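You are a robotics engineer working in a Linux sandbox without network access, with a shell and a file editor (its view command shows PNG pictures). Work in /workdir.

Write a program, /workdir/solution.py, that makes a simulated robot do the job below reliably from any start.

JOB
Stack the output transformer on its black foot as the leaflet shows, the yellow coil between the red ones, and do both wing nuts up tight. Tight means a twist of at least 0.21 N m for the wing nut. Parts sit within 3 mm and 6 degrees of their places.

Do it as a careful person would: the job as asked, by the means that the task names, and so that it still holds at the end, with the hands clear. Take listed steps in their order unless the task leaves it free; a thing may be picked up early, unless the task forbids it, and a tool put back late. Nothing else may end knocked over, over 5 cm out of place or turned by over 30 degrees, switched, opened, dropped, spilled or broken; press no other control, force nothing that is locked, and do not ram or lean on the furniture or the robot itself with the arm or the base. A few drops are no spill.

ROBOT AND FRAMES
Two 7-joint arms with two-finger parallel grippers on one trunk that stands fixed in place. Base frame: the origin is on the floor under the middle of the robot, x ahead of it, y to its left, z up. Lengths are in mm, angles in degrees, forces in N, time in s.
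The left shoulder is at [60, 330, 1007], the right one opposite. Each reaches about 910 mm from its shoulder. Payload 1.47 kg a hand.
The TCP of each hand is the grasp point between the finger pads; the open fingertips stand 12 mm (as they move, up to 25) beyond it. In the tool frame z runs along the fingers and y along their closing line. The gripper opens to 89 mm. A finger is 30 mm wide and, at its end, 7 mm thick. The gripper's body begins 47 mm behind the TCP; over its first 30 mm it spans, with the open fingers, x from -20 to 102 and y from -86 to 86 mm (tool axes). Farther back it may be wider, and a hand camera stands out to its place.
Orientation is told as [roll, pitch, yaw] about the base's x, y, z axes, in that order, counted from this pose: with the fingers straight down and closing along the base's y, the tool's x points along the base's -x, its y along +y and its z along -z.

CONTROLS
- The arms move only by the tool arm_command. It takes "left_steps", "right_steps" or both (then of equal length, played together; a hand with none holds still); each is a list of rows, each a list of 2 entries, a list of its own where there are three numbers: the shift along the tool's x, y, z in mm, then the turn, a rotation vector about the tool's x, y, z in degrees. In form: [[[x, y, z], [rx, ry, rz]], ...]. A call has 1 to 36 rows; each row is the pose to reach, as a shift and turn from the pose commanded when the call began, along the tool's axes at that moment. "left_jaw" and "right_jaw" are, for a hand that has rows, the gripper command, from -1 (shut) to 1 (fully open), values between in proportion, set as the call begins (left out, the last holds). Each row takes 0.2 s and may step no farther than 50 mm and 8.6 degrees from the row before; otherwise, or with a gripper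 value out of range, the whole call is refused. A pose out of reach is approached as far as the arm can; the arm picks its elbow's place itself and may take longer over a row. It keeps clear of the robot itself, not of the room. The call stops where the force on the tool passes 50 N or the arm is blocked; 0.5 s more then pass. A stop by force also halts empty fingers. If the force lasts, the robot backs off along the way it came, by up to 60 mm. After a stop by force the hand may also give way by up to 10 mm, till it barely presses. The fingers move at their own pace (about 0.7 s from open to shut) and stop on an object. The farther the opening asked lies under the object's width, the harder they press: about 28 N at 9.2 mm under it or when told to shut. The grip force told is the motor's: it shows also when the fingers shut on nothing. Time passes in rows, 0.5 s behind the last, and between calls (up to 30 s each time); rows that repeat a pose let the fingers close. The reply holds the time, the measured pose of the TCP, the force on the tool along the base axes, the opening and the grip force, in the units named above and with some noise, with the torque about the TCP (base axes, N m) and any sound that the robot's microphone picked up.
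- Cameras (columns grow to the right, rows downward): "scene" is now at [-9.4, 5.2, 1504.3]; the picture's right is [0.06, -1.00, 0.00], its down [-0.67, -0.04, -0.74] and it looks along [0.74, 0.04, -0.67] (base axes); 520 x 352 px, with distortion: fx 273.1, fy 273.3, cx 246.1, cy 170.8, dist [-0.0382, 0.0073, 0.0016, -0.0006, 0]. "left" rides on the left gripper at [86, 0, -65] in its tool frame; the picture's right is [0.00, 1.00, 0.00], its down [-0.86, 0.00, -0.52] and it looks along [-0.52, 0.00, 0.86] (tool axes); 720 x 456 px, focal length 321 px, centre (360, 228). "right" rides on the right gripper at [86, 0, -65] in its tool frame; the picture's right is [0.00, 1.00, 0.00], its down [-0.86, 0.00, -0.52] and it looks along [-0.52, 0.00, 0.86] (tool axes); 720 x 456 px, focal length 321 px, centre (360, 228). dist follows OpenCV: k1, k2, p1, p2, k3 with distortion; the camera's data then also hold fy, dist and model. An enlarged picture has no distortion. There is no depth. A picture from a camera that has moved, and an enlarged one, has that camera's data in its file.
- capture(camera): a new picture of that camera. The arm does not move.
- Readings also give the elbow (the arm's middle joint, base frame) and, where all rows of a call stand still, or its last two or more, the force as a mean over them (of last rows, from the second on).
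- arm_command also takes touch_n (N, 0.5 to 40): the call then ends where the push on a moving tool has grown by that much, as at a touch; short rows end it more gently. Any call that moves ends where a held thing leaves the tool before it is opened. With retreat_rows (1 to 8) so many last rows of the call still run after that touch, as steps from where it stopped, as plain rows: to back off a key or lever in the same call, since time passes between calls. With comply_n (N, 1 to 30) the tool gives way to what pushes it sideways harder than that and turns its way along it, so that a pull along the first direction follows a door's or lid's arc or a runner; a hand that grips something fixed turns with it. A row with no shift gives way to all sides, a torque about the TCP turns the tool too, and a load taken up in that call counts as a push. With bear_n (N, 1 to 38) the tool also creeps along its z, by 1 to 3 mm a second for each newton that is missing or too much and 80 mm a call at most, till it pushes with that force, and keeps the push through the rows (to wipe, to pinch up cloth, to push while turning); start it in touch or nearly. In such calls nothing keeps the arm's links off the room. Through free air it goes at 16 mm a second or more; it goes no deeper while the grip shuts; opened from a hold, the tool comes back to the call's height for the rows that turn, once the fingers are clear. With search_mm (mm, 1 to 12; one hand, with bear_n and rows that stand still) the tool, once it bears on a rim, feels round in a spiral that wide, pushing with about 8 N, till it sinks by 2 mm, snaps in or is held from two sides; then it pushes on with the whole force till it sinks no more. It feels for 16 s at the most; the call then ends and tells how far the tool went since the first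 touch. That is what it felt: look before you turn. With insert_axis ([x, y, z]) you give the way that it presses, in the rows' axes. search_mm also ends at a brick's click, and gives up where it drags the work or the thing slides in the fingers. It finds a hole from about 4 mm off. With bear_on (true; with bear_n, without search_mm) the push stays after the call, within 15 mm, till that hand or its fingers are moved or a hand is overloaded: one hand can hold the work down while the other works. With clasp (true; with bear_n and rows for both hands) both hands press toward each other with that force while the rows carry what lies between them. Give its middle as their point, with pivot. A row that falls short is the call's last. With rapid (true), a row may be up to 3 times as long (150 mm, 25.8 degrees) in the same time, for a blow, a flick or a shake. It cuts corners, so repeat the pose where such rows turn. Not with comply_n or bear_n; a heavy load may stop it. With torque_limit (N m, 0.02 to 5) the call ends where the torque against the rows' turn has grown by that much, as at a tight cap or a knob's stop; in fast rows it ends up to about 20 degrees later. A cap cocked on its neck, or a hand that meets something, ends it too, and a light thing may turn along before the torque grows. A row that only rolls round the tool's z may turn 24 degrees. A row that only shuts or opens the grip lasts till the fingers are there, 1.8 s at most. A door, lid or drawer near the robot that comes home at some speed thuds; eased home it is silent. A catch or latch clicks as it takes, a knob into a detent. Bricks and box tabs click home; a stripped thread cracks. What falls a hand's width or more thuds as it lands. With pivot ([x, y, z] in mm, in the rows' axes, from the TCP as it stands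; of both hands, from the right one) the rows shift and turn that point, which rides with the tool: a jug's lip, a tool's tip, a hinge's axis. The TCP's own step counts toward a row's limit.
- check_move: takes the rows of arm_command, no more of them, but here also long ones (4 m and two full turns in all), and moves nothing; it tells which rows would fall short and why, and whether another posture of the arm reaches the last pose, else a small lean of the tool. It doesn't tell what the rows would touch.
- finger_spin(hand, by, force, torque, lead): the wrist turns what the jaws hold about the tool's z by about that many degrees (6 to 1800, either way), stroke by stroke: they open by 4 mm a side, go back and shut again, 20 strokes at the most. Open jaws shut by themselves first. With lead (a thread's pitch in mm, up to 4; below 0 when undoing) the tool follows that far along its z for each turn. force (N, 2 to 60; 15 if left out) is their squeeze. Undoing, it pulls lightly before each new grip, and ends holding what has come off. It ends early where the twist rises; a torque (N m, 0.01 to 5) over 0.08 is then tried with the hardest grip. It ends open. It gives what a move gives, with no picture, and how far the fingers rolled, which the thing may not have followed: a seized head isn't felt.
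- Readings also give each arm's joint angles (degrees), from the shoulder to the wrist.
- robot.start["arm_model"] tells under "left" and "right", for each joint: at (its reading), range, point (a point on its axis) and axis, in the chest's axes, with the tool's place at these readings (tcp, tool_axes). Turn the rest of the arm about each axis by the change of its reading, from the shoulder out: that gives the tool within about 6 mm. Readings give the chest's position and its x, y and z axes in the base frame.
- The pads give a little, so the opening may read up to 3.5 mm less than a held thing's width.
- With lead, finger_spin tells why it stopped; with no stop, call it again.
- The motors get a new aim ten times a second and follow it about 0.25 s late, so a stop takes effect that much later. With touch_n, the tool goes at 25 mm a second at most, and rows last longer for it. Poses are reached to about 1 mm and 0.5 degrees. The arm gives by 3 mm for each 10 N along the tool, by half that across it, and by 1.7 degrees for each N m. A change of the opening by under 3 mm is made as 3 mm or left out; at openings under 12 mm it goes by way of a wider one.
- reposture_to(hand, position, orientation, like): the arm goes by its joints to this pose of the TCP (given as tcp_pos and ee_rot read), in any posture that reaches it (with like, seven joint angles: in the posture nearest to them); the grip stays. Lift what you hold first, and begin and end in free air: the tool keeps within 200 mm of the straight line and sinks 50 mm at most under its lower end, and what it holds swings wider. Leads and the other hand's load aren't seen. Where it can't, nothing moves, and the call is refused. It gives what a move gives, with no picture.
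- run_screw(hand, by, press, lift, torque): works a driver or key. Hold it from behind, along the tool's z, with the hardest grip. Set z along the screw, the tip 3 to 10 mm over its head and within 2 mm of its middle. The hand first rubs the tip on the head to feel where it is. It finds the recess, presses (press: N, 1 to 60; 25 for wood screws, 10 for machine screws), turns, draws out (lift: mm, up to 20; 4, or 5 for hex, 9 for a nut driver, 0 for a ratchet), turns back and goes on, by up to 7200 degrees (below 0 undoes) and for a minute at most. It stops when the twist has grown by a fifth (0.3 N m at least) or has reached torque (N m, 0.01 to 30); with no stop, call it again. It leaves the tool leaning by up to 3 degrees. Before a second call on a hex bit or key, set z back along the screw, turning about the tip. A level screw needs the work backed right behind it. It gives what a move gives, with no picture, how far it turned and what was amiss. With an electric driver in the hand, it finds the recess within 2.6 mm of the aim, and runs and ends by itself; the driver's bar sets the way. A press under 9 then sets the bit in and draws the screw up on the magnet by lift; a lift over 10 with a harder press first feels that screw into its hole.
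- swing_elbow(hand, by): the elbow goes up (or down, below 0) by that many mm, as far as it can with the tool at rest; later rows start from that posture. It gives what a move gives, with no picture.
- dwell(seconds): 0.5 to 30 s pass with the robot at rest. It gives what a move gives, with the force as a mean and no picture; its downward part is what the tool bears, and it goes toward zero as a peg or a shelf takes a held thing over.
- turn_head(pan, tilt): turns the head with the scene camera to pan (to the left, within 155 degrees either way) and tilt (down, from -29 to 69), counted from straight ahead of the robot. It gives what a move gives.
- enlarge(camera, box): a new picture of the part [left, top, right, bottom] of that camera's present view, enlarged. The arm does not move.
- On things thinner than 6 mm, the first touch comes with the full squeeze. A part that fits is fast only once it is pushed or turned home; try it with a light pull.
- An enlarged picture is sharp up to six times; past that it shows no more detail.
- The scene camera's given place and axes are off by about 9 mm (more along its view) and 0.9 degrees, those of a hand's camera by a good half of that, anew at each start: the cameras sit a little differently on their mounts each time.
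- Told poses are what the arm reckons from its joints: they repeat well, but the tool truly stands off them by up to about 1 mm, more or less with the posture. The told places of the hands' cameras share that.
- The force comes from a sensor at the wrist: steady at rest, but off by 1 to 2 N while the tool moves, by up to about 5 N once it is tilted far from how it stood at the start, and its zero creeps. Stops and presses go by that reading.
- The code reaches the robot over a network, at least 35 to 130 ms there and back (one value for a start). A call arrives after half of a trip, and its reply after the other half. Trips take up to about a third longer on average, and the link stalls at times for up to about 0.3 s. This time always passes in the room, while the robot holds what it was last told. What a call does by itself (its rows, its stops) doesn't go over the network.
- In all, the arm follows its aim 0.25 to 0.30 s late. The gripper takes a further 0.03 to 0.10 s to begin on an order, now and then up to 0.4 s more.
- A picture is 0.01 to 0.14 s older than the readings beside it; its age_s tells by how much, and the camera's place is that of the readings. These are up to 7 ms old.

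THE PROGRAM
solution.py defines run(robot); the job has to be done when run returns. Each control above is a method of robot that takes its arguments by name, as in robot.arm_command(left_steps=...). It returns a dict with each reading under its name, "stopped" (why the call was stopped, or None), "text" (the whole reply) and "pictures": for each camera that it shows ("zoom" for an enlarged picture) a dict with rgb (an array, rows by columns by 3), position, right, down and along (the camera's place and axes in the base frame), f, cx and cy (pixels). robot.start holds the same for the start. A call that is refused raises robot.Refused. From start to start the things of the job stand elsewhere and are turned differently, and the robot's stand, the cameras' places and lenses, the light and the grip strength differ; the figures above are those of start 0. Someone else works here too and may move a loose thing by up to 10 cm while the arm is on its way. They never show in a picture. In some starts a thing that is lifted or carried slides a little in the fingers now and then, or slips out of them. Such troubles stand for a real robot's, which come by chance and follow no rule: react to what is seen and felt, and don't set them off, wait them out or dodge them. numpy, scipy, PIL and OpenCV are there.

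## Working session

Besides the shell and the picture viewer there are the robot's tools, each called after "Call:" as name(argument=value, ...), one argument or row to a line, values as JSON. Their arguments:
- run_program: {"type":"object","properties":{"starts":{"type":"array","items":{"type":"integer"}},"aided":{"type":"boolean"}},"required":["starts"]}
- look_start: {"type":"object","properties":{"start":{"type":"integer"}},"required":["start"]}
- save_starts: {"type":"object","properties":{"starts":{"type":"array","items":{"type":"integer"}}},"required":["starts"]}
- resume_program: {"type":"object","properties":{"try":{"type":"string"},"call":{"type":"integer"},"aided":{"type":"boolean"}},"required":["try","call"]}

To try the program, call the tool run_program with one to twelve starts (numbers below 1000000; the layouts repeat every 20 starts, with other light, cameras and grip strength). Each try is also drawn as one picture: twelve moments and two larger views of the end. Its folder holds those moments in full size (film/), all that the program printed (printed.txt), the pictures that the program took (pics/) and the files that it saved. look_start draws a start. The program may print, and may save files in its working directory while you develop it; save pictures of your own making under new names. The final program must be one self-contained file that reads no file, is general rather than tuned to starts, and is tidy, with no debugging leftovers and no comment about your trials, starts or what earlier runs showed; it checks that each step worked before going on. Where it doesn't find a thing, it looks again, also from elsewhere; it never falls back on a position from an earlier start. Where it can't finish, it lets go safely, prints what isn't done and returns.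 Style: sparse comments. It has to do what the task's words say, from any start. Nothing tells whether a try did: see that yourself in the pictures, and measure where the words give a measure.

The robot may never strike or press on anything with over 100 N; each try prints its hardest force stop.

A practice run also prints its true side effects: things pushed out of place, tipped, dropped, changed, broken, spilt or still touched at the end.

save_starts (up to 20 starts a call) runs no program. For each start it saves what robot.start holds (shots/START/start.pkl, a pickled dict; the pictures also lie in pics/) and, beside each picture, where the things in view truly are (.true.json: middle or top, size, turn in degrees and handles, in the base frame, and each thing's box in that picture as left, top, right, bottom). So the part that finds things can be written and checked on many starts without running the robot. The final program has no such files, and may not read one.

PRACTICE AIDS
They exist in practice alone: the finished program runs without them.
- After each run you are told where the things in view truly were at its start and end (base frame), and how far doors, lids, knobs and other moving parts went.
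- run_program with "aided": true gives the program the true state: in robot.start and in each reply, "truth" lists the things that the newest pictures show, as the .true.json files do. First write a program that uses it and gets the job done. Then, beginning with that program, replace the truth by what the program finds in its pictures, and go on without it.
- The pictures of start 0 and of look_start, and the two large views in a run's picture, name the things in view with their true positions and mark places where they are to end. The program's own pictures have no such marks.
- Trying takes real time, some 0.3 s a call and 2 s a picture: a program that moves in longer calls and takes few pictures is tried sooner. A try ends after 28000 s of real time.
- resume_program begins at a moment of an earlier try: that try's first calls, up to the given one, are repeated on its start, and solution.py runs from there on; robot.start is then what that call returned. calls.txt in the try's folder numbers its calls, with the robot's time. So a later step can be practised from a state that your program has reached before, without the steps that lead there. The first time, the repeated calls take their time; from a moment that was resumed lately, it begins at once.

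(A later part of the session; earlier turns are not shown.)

View /workdir/runs/052_start91/z039.png

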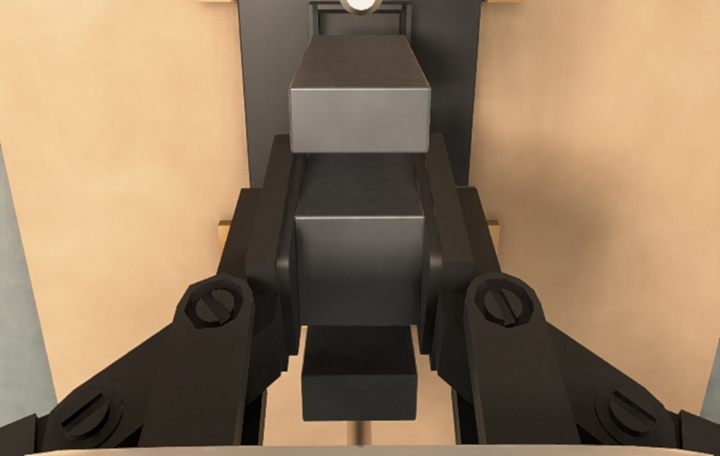

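```bash
cd /workdir && cat mk.sh && wc -l src/* && cat src/6_job.py
```

```text
#!/bin/bash
# ./mk.sh final | ./mk.sh [runs/xxx/stateNNN.pkl] ; optional patch.py appended in dev builds
cd /workdir
if [ "$1" = final ]; then cat src/*.py > solution.py; exit; fi
cat src/*.py > solution.py
[ -f patch.py ] && cat patch.py >> solution.py
cat dev.py >> solution.py
if [ -n "$1" ]; then python3 -c "
import sys,re
print('STATE =',repr(open('$1','rb').read())); print('FROM =',int(re.findall(r'state(\d+)','$1')[0]))" >> solution.py; else echo "STATE = None" >> solution.py; fi
  171 src/1_geo.py
  169 src/2_parts.py
  358 src/3_see.py
  197 src/4_hand.py
  309 src/5_bench.py
  498 src/6_job.py
 1702 total
# ---------------------------------------------------------------- the job

class Job(Bench):
    def __init__(self, robot):
        super().__init__(robot)
        self.mishaps = (Trouble, robot.Refused)
        self.part, self.failed_grips = None, []

    # ---- gripping

    def obstacles(self, part):
        """Points on the stack, and on the other loose parts."""
        rivals = self.rivals(part)
        others = [p.points for p in self.loose if p not in rivals]
        return np.vstack([p.points for p in self.stack]), np.vstack(others + [np.zeros(3)])

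    def tried(self, take):
        return sum(abs(step_of(inv(take) @ T)).max() < 20 for T in self.failed_grips)

    def grip(self, part, yaw, lean):
        """The tool's pose for taking an upright part, turned by yaw from the part's own frame."""
        kind, T = part.kind, level(part.T)
        low = max(kind.low, min(self.floor - T[2, 3], 0) + 1.2) + 12 * np.sin(np.radians(abs(lean)))
        middle = (max(low, 0) + kind.height) / 2
        R = attitude(yaw, lean)
        return T @ pose(middle * UP - R[:, 2] * (tip_z(kind.width) - (middle - low) / -R[2, 2]), R)

    def plan(self, part, place):
        """The hand, grip and turn at the seat that serve with the least lean, if any do."""
        kind, options = part.kind, []
        hands = [hand for hand in self.hands if self.own_side(hand, part.middle)]
        turns = range(0, 360, kind.symmetry), range(0, 360, 30 if kind.small else 180)
        for hand, yaw, seat_yaw in product(hands, *turns):
            for lean in range(0, 22):
                take = self.grip(part, yaw, lean)
                put = self.seat(place) @ step(rz=seat_yaw - yaw) @ inv(level(part.T)) @ take
                if hand.spare_reach(raised(put, place.depth + 10)) >= 8:
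                    tipped = norm(turn_of(inv(take) @ hand.ease(raised(take, 8))))
                    rolls = abs(hand.roll(take)), abs(hand.roll(put))
                    if tipped < 3.5 and max(rolls) < 160:
                        options.append((lean + tipped + sum(rolls) / 100, take, hand, yaw, lean, seat_yaw))
                    break
        stack, loose = self.obstacles(part)
        for _, take, *plan in sorted(options, key=lambda o: o[0]):
            low, above = Body(gripper_bulk(kind.width + 14), take), Body(gripper_bulk(OPEN), raised(take, 30))
            if not (low.contains(stack, 3) or above.contains(stack, 3) or low.contains(loose, 0) or self.tried(take)):
                return plan
        return None

    def headroom(self, part, take, width):
        """How far back from a grip the fingers stand clear over the part."""
        rise = part.points[:, 2].max() + 4 - Body(finger_bulk(width), take).bottom
        return rise / (backed(take, 1) - take)[2, 3]

    def pinch(self, hand, part, take, across, room, overlap):
        """Comes down round a part and shuts; a touch on the way may leave the grip shallower."""
        width = min(across + room, OPEN)
        hand.go(backed(take, self.headroom(part, take, width)), width=width, exact=True)
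        touched = hand.lower(take, lambda left: left < 4, 6, backed)
        blocked = touched and norm((hand.tool - take)[:3, 3]) > max(overlap - 3, 2)
        if touched and not blocked:
            hand.go(backed(hand.aim, 0.8 + tip_z(across) - tip_z(width)))
        if not blocked:
            hand.jaws(0)
        if blocked or not hand.holds(across):
            self.failed_grips += [take, take @ step(rz=180)]
            raise Trouble(f'the {part.kind.name} was not gripped')
        self.forget(part)
        part.across, part.held = across, inv(hand.tool) @ part.T
        part.held[1, 3] -= apply(inv(hand.tool), part.middle)[1]

    def take(self, hand, part, yaw, lean):
        """Looks again from just above, and grips."""
        kind = part.kind
        self.cross(hand, raised(self.grip(part, yaw, lean), kind.overlap + 26))
        for _ in range(3):
            before = part.T
            share = fit_standing(hand.zoom(part.corners(9)), kind, part, self.things, 7, 3 * (kind.stand > 0))
            if share < (SURE if part.inspected else 0.68):
                part.T = before
                raise Trouble(f'the {kind.name} is not where it was')
            part.T = facing(part.T, yaw_of(before), kind.symmetry)
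            moved = step_of(inv(before) @ part.T)
            if norm(moved[:3]) < 6 and abs(moved[5]) < 15:
                break
            hand.go(raised(self.grip(part, yaw, lean), kind.overlap + 26))
        self.pinch(hand, part, self.grip(part, yaw, lean), kind.width, 14, kind.overlap)
        part.held = pose(part.held[:3, 3], inv(attitude(0, lean)))

    # ---- standing up a part that can't be taken to its place as it lies

    def jaw_lines(self, part):
        """For each pair of opposite faces: their points, and a tool's pose with the pads on them."""
        P = part.shape.marks[:, :3]
        for axis, sign in product(range(3), (1, -1)):
            along, normal = P[:, axis], sign * part.T[:3, axis]
            if abs(normal[2]) > 0.75:
                continue
            ends = P[along < along.min() + 0.7], P[along > along.max() - 0.7]
            middle = apply(part.T, np.mean([f(end, 0) for end in ends for f in (np.min, np.max)], 0))
            flat = unit(normal * (1, 1, 0))
            thin = abs(normal[2]) > 0.03 and np.ptp(part.points @ flat) < np.ptp(along) + 3
            for y in (normal, flat) if thin else (normal,):
                z = unit(y[2] * y - UP)
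                yield [apply(part.T, end) for end in ends], pose(middle, np.c_[np.cross(y, z), y, z])

    def any_grips(self, part):
        """Cost, tool's pose, width and overlap of each grip that fits the part."""
        stack, loose = self.obstacles(part)
        ground = min(self.ground(part.middle), part.points[:, 2].min() + 1) + 0.8
        for faces, T in self.jaw_lines(part):
            length, across, _ = np.ptp(apply(inv(T), np.vstack(faces)), axis=0)
            if across > OPEN - 8:
                continue
            shut, wide = gripper_bulk(across), gripper_bulk(across + 9)
            for lean, shift in product(range(-45, 66, 5), spread(length / 2, max(length / 8, 4))):
                deepest = T @ step(shift, ry=lean) @ step(z=9 - tip_z(across))
                lack = max(ground - min(Body(hull, deepest).bottom for hull in (shut, wide)), 0)
                for back in lack / max(-deepest[2, 2], 0.1) + np.array([0, 3, 6]):
                    take = deepest @ step(z=-back)
                    sides = [apply(inv(take), face) for face in faces]
                    overlap = tip_z(across) - max(Q[abs(Q[:, 0]) < 12, 2].min(initial=99) for Q in sides)
                    if overlap < 2:
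                        break
                    if not Body(wide, take).contains(stack, 2):
                        crowded = Body(wide, take).contains(loose, 0.5) or Body(shut, take).contains(loose, 1.5)
                        cost = 40 * crowded + 50 * self.tried(take) + 0.4 * abs(shift) + 0.3 * lean_of(take)
                        yield cost - 3 * min(overlap, 10), take, across, overlap
                        if not crowded:
                            break

    def free_spot(self, hand, part):
        """A place on the board near the part and the robot, clear of all things and their rests."""
        taken = apply(inv(self.board), np.vstack(self.rests + [p.points for p in self.things]))[:, :2]
        studs = apply(inv(self.board) @ self.foot.T, [(-STUD_X, 0, 0), (STUD_X, 0, 0)])[:, :2]
        half = np.array([part.kind.half[0], np.clip(part.kind.half[0], 28, 38)])
        here = apply(inv(self.board), part.middle)[:2]

        def worth(p):
            room = min((abs(taken - p) - half).max(1).min(), norm(studs - p, axis=1).min() - 125, 28)
            return room - 0.04 * norm(p - here) + 0.06 * p[1] - 0.03 * abs(p[0])

        spots = product(*[spread(size - 5, 10) for size in BOARD_HALF - half])
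        spots = [np.array(p) for p in spots if self.own_side(hand, apply(self.board, (*p, 0)))]
        return apply(self.board, (*max(spots, key=worth), 0))

    def stances(self, hand, part):
        """Cost and pose, on a free spot, of each way to leave a part: upright, nearly so, or as it lay."""
        kind, tilt, spot = part.kind, tilt_of(part.T), pose(self.free_spot(hand, part))
        axis = unit(np.cross(UP, part.T[2, :3]) + 1e-9)
        steady = 0.65 * np.degrees(np.arctan2(min(kind.half), kind.height / 2))
        for left in [*np.arange(0, min(tilt, steady) + 1e-6, steady / 4), *[tilt] * int(tilt > steady)]:
            for yaw in range(0, 360, 90 if kind.half[0] < 50 else 180):
                tipped = Part(kind, step(rz=yaw_of(self.board) + yaw) @ pose(R=turn(-left * axis)))
                T = spot @ step(*-tipped.middle[:2], -tipped.points[:, 2].min()) @ tipped.T
                yield 0.4 * left if left <= steady else 200 + 60 * T[0, 2], T

    def puts(self, hand, stances, held, across):
        """Cost and tool's pose for each stance that the hand can reach with this hold."""
        hull, tool = gripper_bulk(across + 7), inv(held)
        for cost, T in stances:
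            put = T @ tool
            if lean_of(put) < 66:
                drop = max(self.floor + 1.5 - Body(hull, put).bottom, 0)
                if drop < 16 and self.serves(hand, put):
                    yield cost + 2.5 * drop + 0.3 * lean_of(put) + abs(hand.roll(put)) / 30, raised(put, drop)

    def serves(self, hand, T):
        return abs(hand.roll(T)) < 155 and hand.spare_reach(raised(T, 8)) > 7

    def way_over(self, start, end):
        """Up, across and down, as high as the studs make it necessary."""
        line = apply(inv(self.foot.T), np.linspace(start[:3, 3], end[:3, 3], 20))[:, :2]
        reach = LANE + 2.5 * max(lean_of(start), lean_of(end))
        by_studs = (abs(line) < (STUD_X + reach, reach)).all(1).any()
        high = max(self.floor + (STUD_TOP + 65 if by_studs else 75), start[2, 3])
        return at_height(start, high), at_height(end, high), end

    def put_down(self, hand, part, put):
        hand.go(backed(hand.aim, 6), pace=3)
        hand.go(*self.way_over(hand.aim, raised(put, 16)), pace=25)
        hand.lower(raised(put, -4), lambda left: left < 9, 4)
        part.T, part.held = hand.tool @ part.held, None
        hand.jaws(part.across + 7)
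        hand.go(backed(hand.aim, self.headroom(part, hand.aim, hand.width) + 10), pace=15)

    def moves(self, hand, part):
        """The grips and the poses to let go in that would leave a part better off, the best first."""
        stances, options = list(self.stances(hand, part)), []
        for cost, take, across, overlap in self.any_grips(part):
            if self.serves(hand, take):
                options += [(cost + more + abs(hand.roll(take)) / 30, take, put, across, overlap)
                            for more, put in self.puts(hand, stances, inv(take) @ part.T, across)]
        others = np.vstack(self.obstacles(part))
        for _, take, put, across, overlap in sorted(options, key=lambda o: o[0]):
            if not Body(gripper_bulk(across + 7), put).contains(others, 4):
                yield take, put, across, overlap

    def rearrange(self, part):
        """Takes a part in whatever way it allows and sets it down better."""
        hand, refused = self.nearest(part.middle), []
        self.take_bearings(hand)
        if part.kind is COLLAR:
            part.T = part.T @ step(rz=np.degrees(np.arctan2(part.T[2, 1], part.T[2, 0])))
        for take, put, across, overlap in self.moves(hand, part):
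            turns = np.array([take, put])[:, :3, :3]
            if any(abs(turns - other).max() < 0.2 for other in refused):
                continue
            above = backed(take, self.headroom(part, take, across + 9) + 20)
            if hand.reaches(above, take, *self.way_over(take, put)):
                self.cross(hand, above, min(across + 9, OPEN))
                self.pinch(hand, part, take, across, 9, overlap)
                return self.put_down(hand, part, put @ inv(take) @ hand.tool)
            refused.append(turns)
        raise Trouble(f'the {part.kind.name} lies where it cannot be gripped')

    # ---- placing

    def carry(self, hand, part, hover):
        """Low along the front of the foot, then up and in between or over the studs."""
        start = hand.aim
        low = self.floor + 32 - part.held[2, 3] * start[2, 2]
        x, y, _ = apply(inv(self.foot.T), start[:3, 3])
        if abs(x) < STUD_X + LANE and y < LANE - 10:
            low = max(hover[2, 3], low + STUD_TOP - 20)
        corner = apply(self.foot.T, (x, LANE, 0))
        stage = pose(hover[:3, 3] + LANE * self.foot.T[:3, 1], hover[:3, :3])
        hand.go(raised(start, 6), pace=3)
        hand.go(at_height(start, low), at_height(pose(corner, start[:3, :3]), low),
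                at_height(stage, low), stage, hover, pace=20 if part.kind.small else 32, exact=True)

    def sight_held(self, hand, part, place):
        """Measures the held part and what it goes on in the same picture."""
        part.T, host = hand.tool @ part.held, self.host(place)
        entry = self.seat(place) @ step(z=place.depth - 12)
        view = hand.zoom(np.vstack([part.corners(5), Part(part.kind, entry).corners(3)]))
        if fit_held(view, part.kind, part, self.stack) < 0.4:
            raise Trouble(f'the {part.kind.name} was not seen in the hand')
        part.held = inv(view.tool) @ part.T
        if host is not self.foot:
            refine([(view, host)], {host: (host.T, [0.5, 0.5, 0.2, 0.1, 0.1, 0.5])}, self.stack + [part])
        elif self.measure_stack(view, [part]) < 0.2 and len(self.stack) == 1:
            self.measured_by = None
            raise Trouble('the foot is not where it was')

    def seated_tool(self, part, place, seat_yaw):
        return self.seat(place) @ step(rz=seat_yaw) @ inv(part.held)

    def rub_home(self, hand):
        """Small circles under a light push, so that no hole's rim stays on a stud's shoulder."""
        circles = [step(1.4 * np.cos(a), 1.4 * np.sin(a)) @ hand.aim for a in np.arange(16) * np.pi / 4]
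        hand.send([hand.aim] * 3 + circles + [hand.aim] * 2, bear_n=4)

    def insert(self, hand, part, place, seat_yaw):
        kind = part.kind
        gap = place.depth + np.clip(kind.overlap + 5, 14, 24)
        self.carry(hand, part, raised(self.seated_tool(part, place, seat_yaw), gap))
        for attempt in range(4):
            for _ in range(3):
                self.sight_held(hand, part, place)
                goal = self.seated_tool(part, place, seat_yaw)
                if hand.spare_reach(raised(goal, place.depth)) < -8:
                    raise Trouble(f'the {kind.name} has swung in the fingers')
                off = step_of(inv(hand.ease(raised(goal, gap))) @ hand.tool)
                if norm(off[:3]) < 3 and norm(off[3:]) < 3:
                    break
                hand.go(raised(goal, gap), exact=True)
            hand.go(raised(goal, place.depth + 4), exact=True)
            hand.lower(raised(goal, -3), lambda left: left < 7 or left > place.depth - 1)
            feel = place.over_studs or attempt > 0 and place.depth > 0
            for _ in range(2):
                if feel and hand.tool[2, 3] - goal[2, 3] > 2.5 and hand.holds(kind.width):
                    hand.send([hand.aim] * 5, bear_n=6, search_mm=2, insert_axis=(-hand.aim[2, :3]).tolist())
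            short = hand.tool[2, 3] - goal[2, 3]
            if not hand.holds(kind.width):
                raise Trouble(f'the {kind.name} left the fingers')
            if short < 2.5:
                return self.rub_home(hand) if kind is STRIP else None
            hand.go(raised(hand.aim, gap - short), pace=5)
            hand.go(raised(goal, gap), exact=True)
        raise Trouble(f'the {kind.name} does not go in')

    def release(self, hand, part):
        part.T, part.held = hand.tool @ part.held, None
        hand.jaws(part.kind.width + 10)
        clear = max(hand.aim[2, 3] + part.kind.overlap + 20, self.floor + STUD_TOP + 32)
        hand.go(at_height(hand.aim, clear), pace=15)
        hand.jaws(OPEN)

    def confirm(self, hand, part, place):
        view = hand.zoom(np.vstack([part.corners(8), apply(self.foot.T, [(place.x, 0, STUD_TOP + 5)])]))
        part.T = step(*self.seat(place)[:3, 3], rz=yaw_of(part.T))
        sd = [2, 2, 1, 0.3, 0.3, 0.01 if part.kind is COLLAR else 3]
        share = refine([(view, part)], {part: (part.T, sd)}, self.stack)
        if place.host is FOOT:
            self.measure_stack(view, [part])
        elif share > 0.8:
            core = self.host(place)
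            known = at_height(core.T, part.T[2, 3] - place.z)
            refine([(view, core)], {core: (known, [1, 1, 0.05, 0.02, 0.02, 1])}, self.stack + [part])
        if share < 0.5 or not self.sits(part, place, 2.5):
            raise Trouble(f'the {part.kind.name} does not sit in its place')

    def recover(self):
        """Empties the hand that was at work and backs it off; gives where its part was last."""
        hand, part = self.active, self.part
        self.forget(part)
        if part and part.held is not None:
            part.T = hand.tool @ part.held
            if hand.holds(part.across):
                puts = list(self.puts(hand, self.stances(hand, part), part.held, part.across))
                as_held = pose(self.free_spot(hand, part) + hand.aim[:3, 3] - part.T[:3, 3], hand.aim[:3, :3])
                self.put_down(hand, part, min(puts, key=lambda o: o[0])[1] if puts else as_held)
            part.held = None
        if hand:
            if hand.read('finger_force') > 5:
                hand.jaws(hand.width + 8)
            hand.send(hand.path([backed(hand.aim, 25)], 10))
            if hand.strained:
                hand.send(hand.path([at_height(hand.aim, self.floor + 230)], 25))
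                hand.reposture(hand.ease(self.lookout(hand)))
        return part and part.middle

    def build(self, place, lost=None):
        """Gets one part into its place, whatever happens to it on the way."""
        self.part, self.failed_grips = lost, []
        for attempt in range(18):
            try:
                near = self.recover() if attempt or lost else None
                part = self.part = self.find(place, near)
                if self.sits(part, place, 2.5):
                    self.forget(part)
                else:
                    plan = tilt_of(part.T) < 3.5 and self.plan(part, place)
                    if not plan:
                        self.rearrange(part)
                        continue
                    hand, yaw, lean, seat_yaw = plan
                    self.take_bearings(hand)
                    self.take(hand, part, yaw, lean)
                    self.insert(hand, part, place, seat_yaw)
                    self.release(hand, part)
                    self.confirm(hand, part, place)
                part.place, self.part = place, None
                self.stack.append(part)
                return
            except self.mishaps:
                pass
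        raise Stuck(f'the {place.kind.name} could not be placed')

    # ---- the wing nuts

    def nut_grip(self, hand, nut, roll):
        """The tool round a nut's hub, at this roll of the wrist."""
        tips = max(nut.T[2, 3] + 2, self.foot.T[2, 3] + NUT_Z + 3.5)
        T = at_height(self.seat(nut.place), tips + tip_z(NUT.width))
        return hand.ease(pose(T[:3, 3], attitude(hand.bearing(T) + 180)), 7) @ step(rz=-roll)

    def sight_nut(self, hand, nut, middle):
        """Looks how the wings stand, and whether the nut has come down as far as it was turned."""
        roll = middle + wrap(hand.roll(nut.T) - middle, 180)
        self.cross(hand, raised(self.nut_grip(hand, nut, roll), 32))
        view, stud = hand.zoom(nut.corners(9)), self.seat(nut.place)
        nut.T = step(*stud[:2, 3], stud[2, 3] - 3.5, rz=yaw_of(nut.T))
        snap([view], nut, self.stack, lattice(spread(0.6, 0.6), spread(0.6, 0.6), spread(5, 1), rz=spread(90, 5)), 0.7)
        prior = step(*stud[:2, 3], nut.T[2, 3], rz=yaw_of(nut.T))
        if refine([(view, nut)], {nut: (prior, [0.3, 0.3, 2, 0.3, 0.3, 10])}, self.stack) < SURE:
            raise Trouble('a wing nut was not seen on its stud')
        seen = stud[2, 3] - nut.T[2, 3]
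        if abs(seen - nut.travel) > 2.5:
            nut.travel = seen if seen > 2 else 0.0
        nut.T = at_height(nut.T, stud[2, 3] - nut.travel)

    def straddle(self, hand, nut, middle):
        """Sets the fingers beside the wings; gives the wrist's roll."""
        roll = middle + wrap(hand.roll(nut.T) - middle, 180)
        grip = self.nut_grip(hand, nut, roll)
        hand.go(raised(grip, 20), raised(grip, 18), width=WINGS_FREE)
        if hand.lower(grip, lambda left: False, 6):
            raise Trouble('the fingers met something at a wing nut')
        return roll

    def twist(self, hand, nut, by, pace, limit, press=0.0):
        """Grips a nut and turns it on; tells if it was stopped by a twist of that limit."""
        start = hand.aim
        hand.jaws(0)
        if not hand.holds(NUT.width):
            raise Trouble('a wing nut was not gripped')
        angles = np.linspace(0, by, int(np.ceil(abs(by) / pace)) + 1)[1:]
        why = hand.send([start @ step(z=press + PITCH * a / 360, rz=a) for a in angles], torque_limit=limit)
        turned = by / 2 + wrap(yaw_of(start) - yaw_of(hand.tool) - by / 2)
        nut.travel = max(nut.travel + PITCH * turned / 360, 0.0)
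        nut.T = step(*nut.T[:2, 3], self.seat(nut.place)[2, 3] - nut.travel, rz=yaw_of(hand.tool))
        return bool(why)

    def run_down(self, hand, nut):
        """Half turns, till the nut is a little short of the strip; tells if it ran freely."""
        roll = self.straddle(hand, nut, 20)
        for stroke in range(20):
            by = min(roll + 90, (FREE_RUN - nut.travel) / PITCH * 360)
            stopped = self.twist(hand, nut, by, 22.5, 0.15, press=1.0 * (stroke < 2))
            hand.jaws(WINGS_FREE)
            if stopped or nut.travel > FREE_RUN - 0.05:
                break
            roll = 90
            hand.send([self.nut_grip(hand, nut, r) for r in spread(90, 22.5)])
        return not stopped

    def tighten(self, hand, nut):
        """One slow stroke; if the nut stops, small steps till the twist at rest shows it tight."""
        roll = self.straddle(hand, nut, 70)
        zero, tight = hand.twist, False
        if self.twist(hand, nut, min(roll + 145, 140), 4, 0.25):
            for _ in range(20):
                hand.send([hand.aim @ step(rz=1.2)] * 2)
                tight = hand.twist - zero > TIGHT
                if tight:
                    hand.send([hand.aim @ step(rz=-2)])
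                    break
        hand.jaws(WINGS_FREE)
        return tight

    def reseat_strip(self, hand, nut):
        """Backs a nut off and rubs the strip down onto the collars."""
        for _ in range(2):
            self.sight_nut(hand, nut, -70)
            self.straddle(hand, nut, -70)
            self.twist(hand, nut, -135, 8, 0.9)
            hand.jaws(WINGS_FREE)
        strip = next(p for p in self.stack if p.kind is STRIP)
        take = min((self.grip(strip, yaw, 0) for yaw in (0, 180)), key=lambda T: abs(hand.roll(T)))
        self.cross(hand, raised(take, 35))
        self.pinch(hand, strip, take, STRIP.width, 14, STRIP.overlap)
        self.rub_home(hand)
        self.release(hand, strip)

    def do_up(self):
        """Both nuts are run down alike and tightened turn and turn about: one alone would lever the
        other end up. They count as tight after three strokes in a row that prove it."""
        hand, down = self.nearest(self.foot.middle), FREE_RUN - 0.1
        proofs = misses = reseats = 0
        for i in range(40):
            nuts = self.stack[-2:]
            nut = next((n for n in nuts[::-1] if n.travel < down), nuts[i % 2])
            try:
                self.take_bearings(hand)
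                self.sight_nut(hand, nut, 20 if nut.travel < down else 70)
                if nut.travel >= down:
                    proofs = proofs + 1 if self.tighten(hand, nut) else 0
                    if proofs == 3:
                        return
                    continue
                proofs = 0
                if self.run_down(hand, nut) or nut.travel >= down:
                    continue
                if reseats < 3:
                    reseats += 1
                    self.reseat_strip(hand, nut)
                elif nut.travel > FREE_RUN - 2:
                    down = nut.travel - 0.1
                else:
                    break
            except self.mishaps:
                proofs, misses = 0, misses + 1
                hand.jaws(WINGS_FREE)
                self.recover()
                if misses % 2 == 0:
                    self.stack.remove(nut)
                    self.build(nut.place, nut)
        raise Stuck('the wing nuts are not tight')

    # ---- the whole job

    def work(self):
        if not self.stack:
            self.prepare()
        for place in LEAFLET[len(self.stack) - 1:]:
            self.build(place)
        self.do_up()
        self.park(self.active)

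    def withdraw(self):
        try:
            self.recover()
            if self.active:
                self.park(self.active)
        except self.mishaps as trouble:
            print('The hand could not be taken clear:', trouble)


def run(robot):
    job = Job(robot)
    try:
        job.work()
    except (Stuck, *job.mishaps) as trouble:
        left = [place.kind.name for place in LEAFLET[max(len(job.stack) - 1, 0):]]
        print(f'Stopped: {trouble}. Not done:', ', '.join(left + ['tightening the wing nuts']))
        job.withdraw()
```

```bash
cd /workdir && cat src/3_see.py
```

```text
# ---------------------------------------------------------------- fitting shapes to pictures

FIRM = 0.15
LENS_PRIOR = (np.eye(4), [5, 5, 8, 0.5, 0.5, 0.5])
MOUNT = framed((86, 0, -65), [(0, 1, 0), (-0.856, 0, -0.517), (-0.517, 0, 0.856)])


class Lens:
    """T corrects the told place of a hand's camera; tan is how it shows the board."""

    def __init__(self):
        self.T, self.tan = np.eye(4), None


class View:
    """A picture from a hand's camera."""

    def __init__(self, picture, lens, width=None):
        self.rgb, self.lens = picture['rgb'], lens
        self.f, self.centre = picture['f'], np.array([picture['cx'], picture['cy']])
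        self.size = np.array(self.rgb.shape[1::-1])
        self.told = framed(picture['position'], [picture[k] for k in ('right', 'down', 'along')])
        self.tool = self.told @ inv(MOUNT)
        self.fingers = [] if width is None else [Body(finger_bulk(width), self.tool)]
        self.blurred = {}

    @property
    def camera(self):
        return self.told @ self.lens.T

    def project(self, P):
        Q = apply(inv(self.camera), P)
        return self.centre + self.f * Q[..., :2] / np.maximum(Q[..., 2:], 1), Q[..., 2]

    def sample(self, uv, blur):
        blur = min((0.8, 1.6, 3.2, 6.4), key=lambda b: abs(np.log(b / blur)))
        if blur not in self.blurred:
            self.blurred[blur] = np.sqrt(cv2.GaussianBlur(self.rgb.astype('f4'), (0, 0), blur) + 4)
        rows = (uv - 0.5).astype('f4').reshape(-1, uv.shape[-2], 2)
        out = [cv2.remap(self.blurred[blur], rows[i:i + 30000], None, cv2.INTER_LINEAR,
                         borderMode=cv2.BORDER_REPLICATE) for i in range(0, len(rows), 30000)]
        return np.concatenate(out).reshape(*uv.shape[:-1], 3)

    def hidden(self):
        """The pixels that the fingers may cover."""
        mask = np.zeros(self.rgb.shape[:2], 'u1')
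        for body in self.fingers:
            for lo, hi in body.shape.boxes:
                uv = self.project(apply(body.T, list(product(*zip(lo, hi)))))[0]
                cv2.fillConvexPoly(mask, cv2.convexHull(np.clip(uv, -9999, 9999).astype('i4')), 1)
        return mask > 0

    def visible(self, body, others):
        eye = self.camera[:3, 3]
        P, D = body.outline(eye)
        W = apply(body.T, P)
        uv, depth = self.project(W)
        ok = (depth > 15) & (uv > 4).all(1) & (uv < self.size - 4).all(1)
        ok &= norm(np.cross(D @ body.T[:3, :3].T, unit(W - eye)), axis=1) > 0.2
        ok &= ~body.hides(eye, W, -0.2)
        for other in self.fingers + list(others):
            if other is not body:
                ok &= ~other.hides(eye, W, 0.4)
        return P[ok], D[ok]

    def edges(self, body, others, reach):
        """Each visible point, the plane of sight through the edge found near it, and its pixel size."""
        P, D = self.visible(body, others)
        if len(P) == 0:
            return P, D, np.zeros(0), np.zeros(0)
        uv, depth = self.project(apply(body.T, P))
        t = unit(self.project(apply(body.T, P + 0.1 * D))[0] - uv)
        n, scale = t[:, ::-1] * (1, -1), self.f / depth
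        pitch = np.maximum(reach * scale / 10, 0.4)
        across = (np.arange(-12, 13) * pitch[:, None])[:, None, :, None] * n[:, None, None]
        along = (np.linspace(-1, 1, 5) * np.maximum(0.35 * scale, 1.5)[:, None])[:, :, None, None]
        blur = max(np.median(pitch), 0.8)
        profile = self.sample(uv[:, None, None] + across + along * t[:, None, None], blur).mean(1)
        g = norm(profile[:, 2:] - profile[:, :-2], axis=2) / (2 * pitch[:, None]) * max(blur, 1.2)
        peak = (g[:, 1:-1] >= g[:, :-2]) & (g[:, 1:-1] > g[:, 2:])
        worth = np.sqrt(g[:, 1:-1]) * peak * np.exp(-0.5 * (np.arange(-10, 11) / 7) ** 2)
        i, j = np.arange(len(P)), worth.argmax(1) + 1
        a, b, c = g[i, j - 1], g[i, j], g[i, j + 1]
        off = (j - 11 + 0.5 * (a - c) / np.minimum(a - 2 * b + c, -1e-6)) * pitch
        ray = np.c_[(uv + off[:, None] * n - self.centre) / self.f, np.ones(len(P))]
        planes = unit(np.cross(ray, np.c_[t, np.zeros(len(P))]))
        return P, planes, 1 / scale, b * (worth.max(1) > 0)

    def contrast(self, body, others, steps, blur_mm):
        """Summed edge strength along the outline, for each step away from the body's pose."""
        P, D = self.visible(body, others)
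        if len(P) < 6:
            return np.zeros(len(steps))
        keep = slice(None, None, len(P) // 120 + 1)
        T = body.T @ steps
        W, D = (np.einsum('aij,nj->ani', T[:, :3, :3], v[keep]) for v in (P, D))
        uv, depth = self.project(W + T[:, None, :3, 3])
        blur = max(blur_mm * self.f / np.median(depth), 0.8)
        n = unit(self.project(W + T[:, None, :3, 3] + 0.1 * D)[0] - uv + 1e-9)[..., ::-1] * (blur, -blur)
        g = norm(self.sample(uv + n, blur) - self.sample(uv - n, blur), axis=-1)
        return (g / (g + 0.7)).mean(1) * len(P)


def snap(views, body, others, steps, blur_mm):
    body.T = body.T @ steps[sum(v.contrast(body, others, steps, blur_mm) for v in views).argmax()]


def refine(sights, priors, others=(), reaches=(2, 1.2, 0.7, 0.5)):
    """Moves the bodies (or lenses) in priors, {body: (pose, spread)}, till the outlines of the
    (view, body) sights lie on the pictures' edges. Gives the share of points that then do."""
    slot = {body: slice(6 * i, 6 * i + 6) for i, body in enumerate(priors)}
    stiffness = np.concatenate([1 / np.square(sd, dtype=float) for _, sd in priors.values()])
    for reach in reaches:
        found = [view.edges(body, others, reach) for view, body in sights]
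        for _ in range(3):
            H = np.diag(stiffness)
            b = stiffness * np.concatenate([step_of(inv(T) @ k.T) for k, (T, _) in priors.items()])
            hits = 0
            for (view, body), (P, planes, pixel, strength) in zip(sights, found):
                M = inv(view.camera) @ body.T
                Q, own = apply(M, P), planes @ M[:3, :3]
                miss = (Q * planes).sum(1)
                J = np.zeros((len(P), len(b)))
                if body in slot:
                    J[:, slot[body]] = np.c_[own, np.radians(np.cross(P, own))]
                if view.lens in slot:
                    J[:, slot[view.lens]] = -np.c_[planes, np.radians(np.cross(Q, planes))]
                firm = np.clip((strength - 0.05) / FIRM, 0, 1)
                soft = np.maximum(reach / 3, 0.7 * pixel)
                weight = firm / (1 + (miss / soft) ** 2) ** 2 / (0.2 + pixel) ** 2
                H, b = H + J.T @ (J * weight[:, None]), b + J.T @ (weight * miss)
                hits += firm[abs(miss) < np.maximum(0.22, 0.6 * pixel)].sum()
            move = -np.linalg.solve(H, b)
            for body in priors:
                body.T = body.T @ step(*move[slot[body]])
    return hits / max(sum(len(f[0]) for f in found), 20)


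def calibrate(views, fingers):
    """Finds how the camera sits on its mount from close-ups of the open fingers."""
    lens = views[0].lens
    lens.T = np.eye(4)
    shifts = lattice(spread(15, 1.5), spread(15, 1.5), spread(24, 1.5))
    steps = MOUNT @ inv(shifts) @ inv(MOUNT)
    lens.T = shifts[sum(v.contrast(fingers, (), steps, 1.0) for v in views).argmax()]
    prior = {lens: LENS_PRIOR}
    return refine([(v, fingers) for v in views], prior, reaches=(3, 2, 1.2, 0.7, 0.5))


# ---------------------------------------------------------------- finding things

def tints(rgb):
    """Logarithms of green, of red over green and of green over blue."""
    r, g, b = np.moveaxis(np.log(cv2.GaussianBlur(rgb.astype('f4'), (0, 0), 0.6) + 3), -1, 0)
    return np.dstack([g, r - g, g - b])


def against_board(view):
    """Tints less those of the tan board as this camera last showed it; None if it never did."""
    t = tints(view.rgb)
    tan = (t[..., 0] > 4.2) & (abs(t[..., 1] - 0.2) < 0.15) & (abs(t[..., 2] - 0.28) < 0.16)
    tan = cv2.erode((tan & (t[..., 1] + t[..., 2] > 0.26)).astype('u1'), np.ones((5, 5)))
    count, label, stats, _ = cv2.connectedComponentsWithStats(tan)
    if count > 1 and stats[1:, -1].max() > 0.02 * tan.size:
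        view.lens.tan = np.median(t[label == 1 + stats[1:, -1].argmax()], axis=0)
    return None if view.lens.tan is None else t - view.lens.tan


def find_board(picture):
    """How much of the board the head camera sees, and its rough pose; its size tells its height."""
    t = tints(picture['rgb'])
    K = np.array([[picture['f'], 0, picture['cx']], [0, picture['fy'], picture['cy']], [0, 0, 1]])
    eye, axes = np.array(picture['position']), np.array([picture[k] for k in ('right', 'down', 'along')])
    found = []
    for tan in product((0.12, 0.17, 0.22, 0.27, 0.32), (0.18, 0.23, 0.28, 0.33, 0.38)):
        mask = (t[..., 0] > 3.9) & (abs(t[..., 1:] - tan) < 0.1).all(-1)
        mask = cv2.morphologyEx(mask.astype('u1'), cv2.MORPH_OPEN, np.ones((3, 3)))
        for blob in cv2.findContours(mask, cv2.RETR_EXTERNAL, cv2.CHAIN_APPROX_NONE)[0]:
            if cv2.contourArea(blob) < 800:
                continue
            flat = cv2.undistortPoints(blob + 0.5, K, np.array(picture['dist'], float))[:, 0]
            rays = np.c_[flat, np.ones(len(flat))] @ axes
            ground = (1000 * rays[:, :2] / np.maximum(-rays[:, 2:], 0.05)).astype('f4')
            middle, (a, b), angle = cv2.minAreaRect(ground)
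            scales = np.array([2, 2.05]) * BOARD_HALF / (max(a, b), min(a, b))
            place, fill = eye + scales.min() * np.r_[middle, -1000], cv2.contourArea(ground) / (a * b)
            whole = scales.min() / scales.max()
            if fill > 0.7 and whole > 0.6 and norm(place[:2]) < 1000 and 500 < place[2] < 1100:
                found.append((fill + whole, whole, *place, (angle + 90 * (b > a)) % 180))
    if not found:
        return 0.0, None
    _, whole, x, y, z, yaw = np.median(sorted(found)[len(found) // 2:], axis=0)
    return whole, step(x, y, z, rz=yaw)


def fit_board(view, rough):
    """The board's pose from its long edges in a hand's picture."""
    t = against_board(view)
    if t is None:
        return None
    s = Shape()
    s.rect(0, *BOARD_HALF, 0, 100, 20, 4)
    board, view = Body(s, rough), copy(view)
    warmth = np.clip(1 - abs(t[..., 1] + t[..., 2]) / 0.44, 0, 1) * (t[..., 0] > -0.7)
    view.rgb, view.blurred = np.dstack([200 + 300 * warmth] * 3), {}
    snap([view], board, (), lattice(0, spread(48, 4), spread(60, 4), rz=spread(4, 1)), 3.0)
    snap([view], board, (), lattice(spread(90, 2)), 2.0)
    share = refine([(view, board)], {board: (rough, [50, 50, 50, 0.01, 0.01, 5])}, reaches=(10, 6, 3, 2))
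    return level(board.T) if share > 0.4 else None


def spot(view, kind, board, most=5):
    """Rough poses where the picture shows a kind's colour in the shape of its footprint."""
    t = against_board(view)
    if t is None:
        return []
    likeness = kind.likeness(t) * ~view.hidden()
    cell = 1.0 if kind.small else 2.0
    grid = np.meshgrid(spread(BOARD_HALF[0] + 130, cell), spread(BOARD_HALF[1] + 130, cell))
    P = apply(board, np.dstack([*grid, np.full(grid[0].shape, kind.stand + kind.height)]))
    plan = cv2.remap(likeness.astype('f4'), (view.project(P)[0] - 0.5).astype('f4'), None, cv2.INTER_LINEAR)
    a, b = kind.half
    x, y = np.meshgrid(*[spread(np.hypot(a, b) + 10, cell)] * 2)
    yaws = [0] if kind is COLLAR else np.arange(0, 180, 30 if kind.small else 7.5)
    scores = []
    for yaw in np.radians(yaws):
        u, v = abs(x * np.cos(yaw) + y * np.sin(yaw)), abs(y * np.cos(yaw) - x * np.sin(yaw))
        out = np.maximum(u - a, v - b)
        hole = np.maximum(u, v) < kind.hole
        inside, around = (out < -1) & ~hole, (out > 3) & (out < 10) | hole
        scores.append(cv2.filter2D(plan, -1, (inside / inside.sum() - around / around.sum()).astype('f4')))
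    score, which = np.max(scores, 0), np.argmax(scores, 0)
    score[(abs(grid[0]) > BOARD_HALF[0]) | (abs(grid[1]) > BOARD_HALF[1])] *= 0.5
    found = []
    while len(found) < most and score.max() > 0.18:
        i = np.unravel_index(score.argmax(), score.shape)
        found.append((score[i], step(*P[i] - UP * kind.height, rz=yaw_of(board) + yaws[which[i]])))
        score[norm(P - P[i], axis=-1) < max(min(a, b) * 1.5, a, 18)] = 0
    return found


def colour_match(views, kind, T, others):
    """How well what shows inside the outline of a part at this pose has the part's colour."""
    body, samples = Body(kind.shape, T), []
    for view in views:
        t, eye = against_board(view), view.camera[:3, 3]
        uv = np.mgrid[4:view.size[0]:8, 4:view.size[1]:8].reshape(2, -1).T
        rays = unit(np.c_[(uv - view.centre) / view.f, np.ones(len(uv))]) @ view.camera[:3, :3].T
        inside = body.hides(eye, eye + 1000 * rays, -0.5)
        for other in view.fingers + others:
            inside &= ~other.hides(eye, eye + norm(body.points - eye, axis=1).min() * rays, 0)
        samples += list(kind.likeness(t[uv[inside, 1], uv[inside, 0]], 1.5))
    return np.mean(samples or [0])


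def fit_standing(view, kind, body, others, span, rise):
    """Fits an upright thing that stands within span (sideways) and rise (in height) of its pose."""
    start = body.T = level(body.T)
    ray = inv(body.T)[:3, :3] @ (body.T[:3, 3] - view.camera[:3, 3])
    along_sight = [step(*ray * z / ray[2]) for z in spread(rise, 3)]
    pitch = max(span / 6, 0.7) if kind.small else max(span / 6, 1.2)
    turns = 0 if kind is COLLAR else spread(90, 7.5) if kind is NUT else spread(min(span, 9), 1.5)
    if kind.hole and span > 8:
        turns = np.r_[turns, turns + 90]
    steps = lattice(spread(span, pitch), spread(span, pitch), rz=turns)
    snap([view], body, others, np.concatenate([s @ steps for s in along_sight]), 0.7 * pitch)
    sd = [span, span, max(rise, 0.3 if kind.small else 1), 0.05, 0.05, 0.01 if kind is COLLAR else 10]
    prior = step(*body.T[:2, 3], start[2, 3], rz=yaw_of(body.T))
    return refine([(view, body)], {body: (prior, sd)}, others, (1.5 * pitch, 1.5, 1, 0.7, 0.5))


def fit_held(view, kind, body, others):
    """Fits a part between the pads, where it may have slid or swung."""
    start = body.T
    span, pitch = (8, 1.0) if kind.small else (12, 1.5)
    swing = spread(21, 3) if kind.small else spread(16, 2)
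    pivot = step(z=kind.height / 2)
    steps = pivot @ lattice(spread(span, pitch), 0, spread(span, pitch), ry=swing) @ inv(pivot)
    best, share = start, 0
    for wide in (False, True):
        body.T = start
        if wide:
            snap([view], body, others, steps, 0.7 * pitch)
        sd = [3, 0.3, 3, 0.4, 3, 1] if wide else [0.7, 0.3, 0.3, 0.4, 0.3, 1]
        sd[5] *= 0.01 if kind is COLLAR else 1
        got = refine([(view, body)], {body: (body.T, sd)}, others, (1.5, 1, 0.7, 0.5))
        if got > share + 0.06 * wide:
            best, share = body.T, got
    body.T = best
    return share


def attitudes(kind):
    """Turns that cover the ways in which a fallen part may lie."""
    yaws = np.arange(0, 360, 15 if kind.small else 6 if kind.half[0] < 50 else 4)
    pitches = [0] if kind is COLLAR else spread(30, 15) if kind.small else spread(10, 10)
    angles = list(product(np.arange(0, 106, 15), pitches, yaws))
    return Rotation.from_euler('xyz', angles, degrees=True).as_matrix()


def apart(kind, A, B):
    """How far the middles and the axes of a part at two poses lie from each other."""
    a, b = (apply(T, (0, 0, kind.height / 2)) for T in (A, B))
    lengthwise = norm(np.cross(A[:3, 0], B[:3, 0])) * kind.half[0] * (kind is not COLLAR)
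    return max(norm(a - b), lengthwise, norm(A[:3, 2] - B[:3, 2]) * max(kind.half[1], 12))


def guesses(view, kind, middle, span, most=12):
    """The distinct poses that fit best when the outline, in each attitude, slides over a level plane."""
    cell = 0.8 if kind.small else 1.6
    eye, n = view.camera[:3, 3], int(span / cell)
    axis = spread(span + 1.5 * np.hypot(kind.half[0], kind.height), cell)
    x, y = np.meshgrid(axis, axis)
    uv, depth = view.project(middle + np.dstack([x, y, 0 * x]))
    plan = view.sample(uv, cell * view.f / np.median(depth) / 2)
    gx, gy = (cv2.GaussianBlur(cv2.Sobel(plan, -1, *d), (0, 0), 0.7) / 2 for d in ((1, 0), (0, 1)))
    g = np.array([norm(gx * np.sin(a) - gy * np.cos(a), axis=-1) for a in np.arange(12) * np.pi / 12])
    g = np.maximum(g - 0.8 * np.roll(g, 6, 0), 0)
    windows = np.lib.stride_tricks.sliding_window_view(g / (g + 0.7), (2 * n + 1,) * 2, (1, 2))
    found, picked = [], []
    for R in attitudes(kind):
        body = Body(kind.shape, pose(middle, R) @ step(z=-kind.height / 2))
        P, D = view.visible(body, ())
        if len(P) < 15:
            continue
        a, b = (apply(body.T, Q) - eye for Q in (P, P + D))
        a, b = (eye[:2] + Q[:, :2] * (middle[2] - eye[2]) / Q[:, 2:] for Q in (a, b))
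        way = np.round(np.arctan2(*(b - a).T[::-1]) * 12 / np.pi).astype(int) % 12
        u, v = np.clip(np.round((a - middle[:2] - axis[0]) / cell).astype(int) - n, 0, windows.shape[1] - 1).T
        score = windows[way, v, u].mean(0)
        j, i = np.unravel_index(score.argmax(), score.shape)
        found.append((score.max() * len(P) ** 0.25, step((i - n) * cell, (j - n) * cell) @ body.T))
    for _, T in sorted(found, key=lambda f: -f[0]):
        if len(picked) < most and all(apart(kind, T, S) > 4 * cell for S in picked):
            picked.append(T)
    return picked


def fit_lying(views, kind, middle, others, span=30, rise=21):
    """Shares and poses, in any attitude, that several views give for a part near middle.
    The views need not agree to the last millimetre, so each one scores a pose for itself."""
    found, free = [], np.array([1, 1, 1, 1, 1, 0.002 if kind is COLLAR else 1])
    for view in views:
        for T in guesses(view, kind, middle, span):
            body = Body(kind.shape, T)
            ray = inv(T)[:3, :3] @ (T[:3, 3] - view.camera[:3, 3])
            along = np.array([step(*ray * z / (T[2, :3] @ ray)) for z in spread(rise, 1.5)])
            snap(views, body, others, along, 1.0 if kind.small else 1.8)
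            prior = {body: (body.T, free * (5, 5, 5, 15, 15, 15))}
            refine([(v, body) for v in views], prior, others, (3, 2.5, 2, 1.5, 1, 0.7, 0.5))
            alone = [(v, copy(body)) for v in views]
            share = np.mean([refine([(v, b)], {b: (body.T, free)}, others, (1.5, 1, 0.7, 0.5)) for v, b in alone])
            shown = sum(len(v.visible(body, others)[0]) for v in views)
            whole = sum((~body.hides(v.camera[:3, 3], body.points, -0.2)).sum() for v in views)
            found.append((share * min(1.6 * shown / whole, 1), body.T))
    return sorted(found, key=lambda f: -f[0])
```

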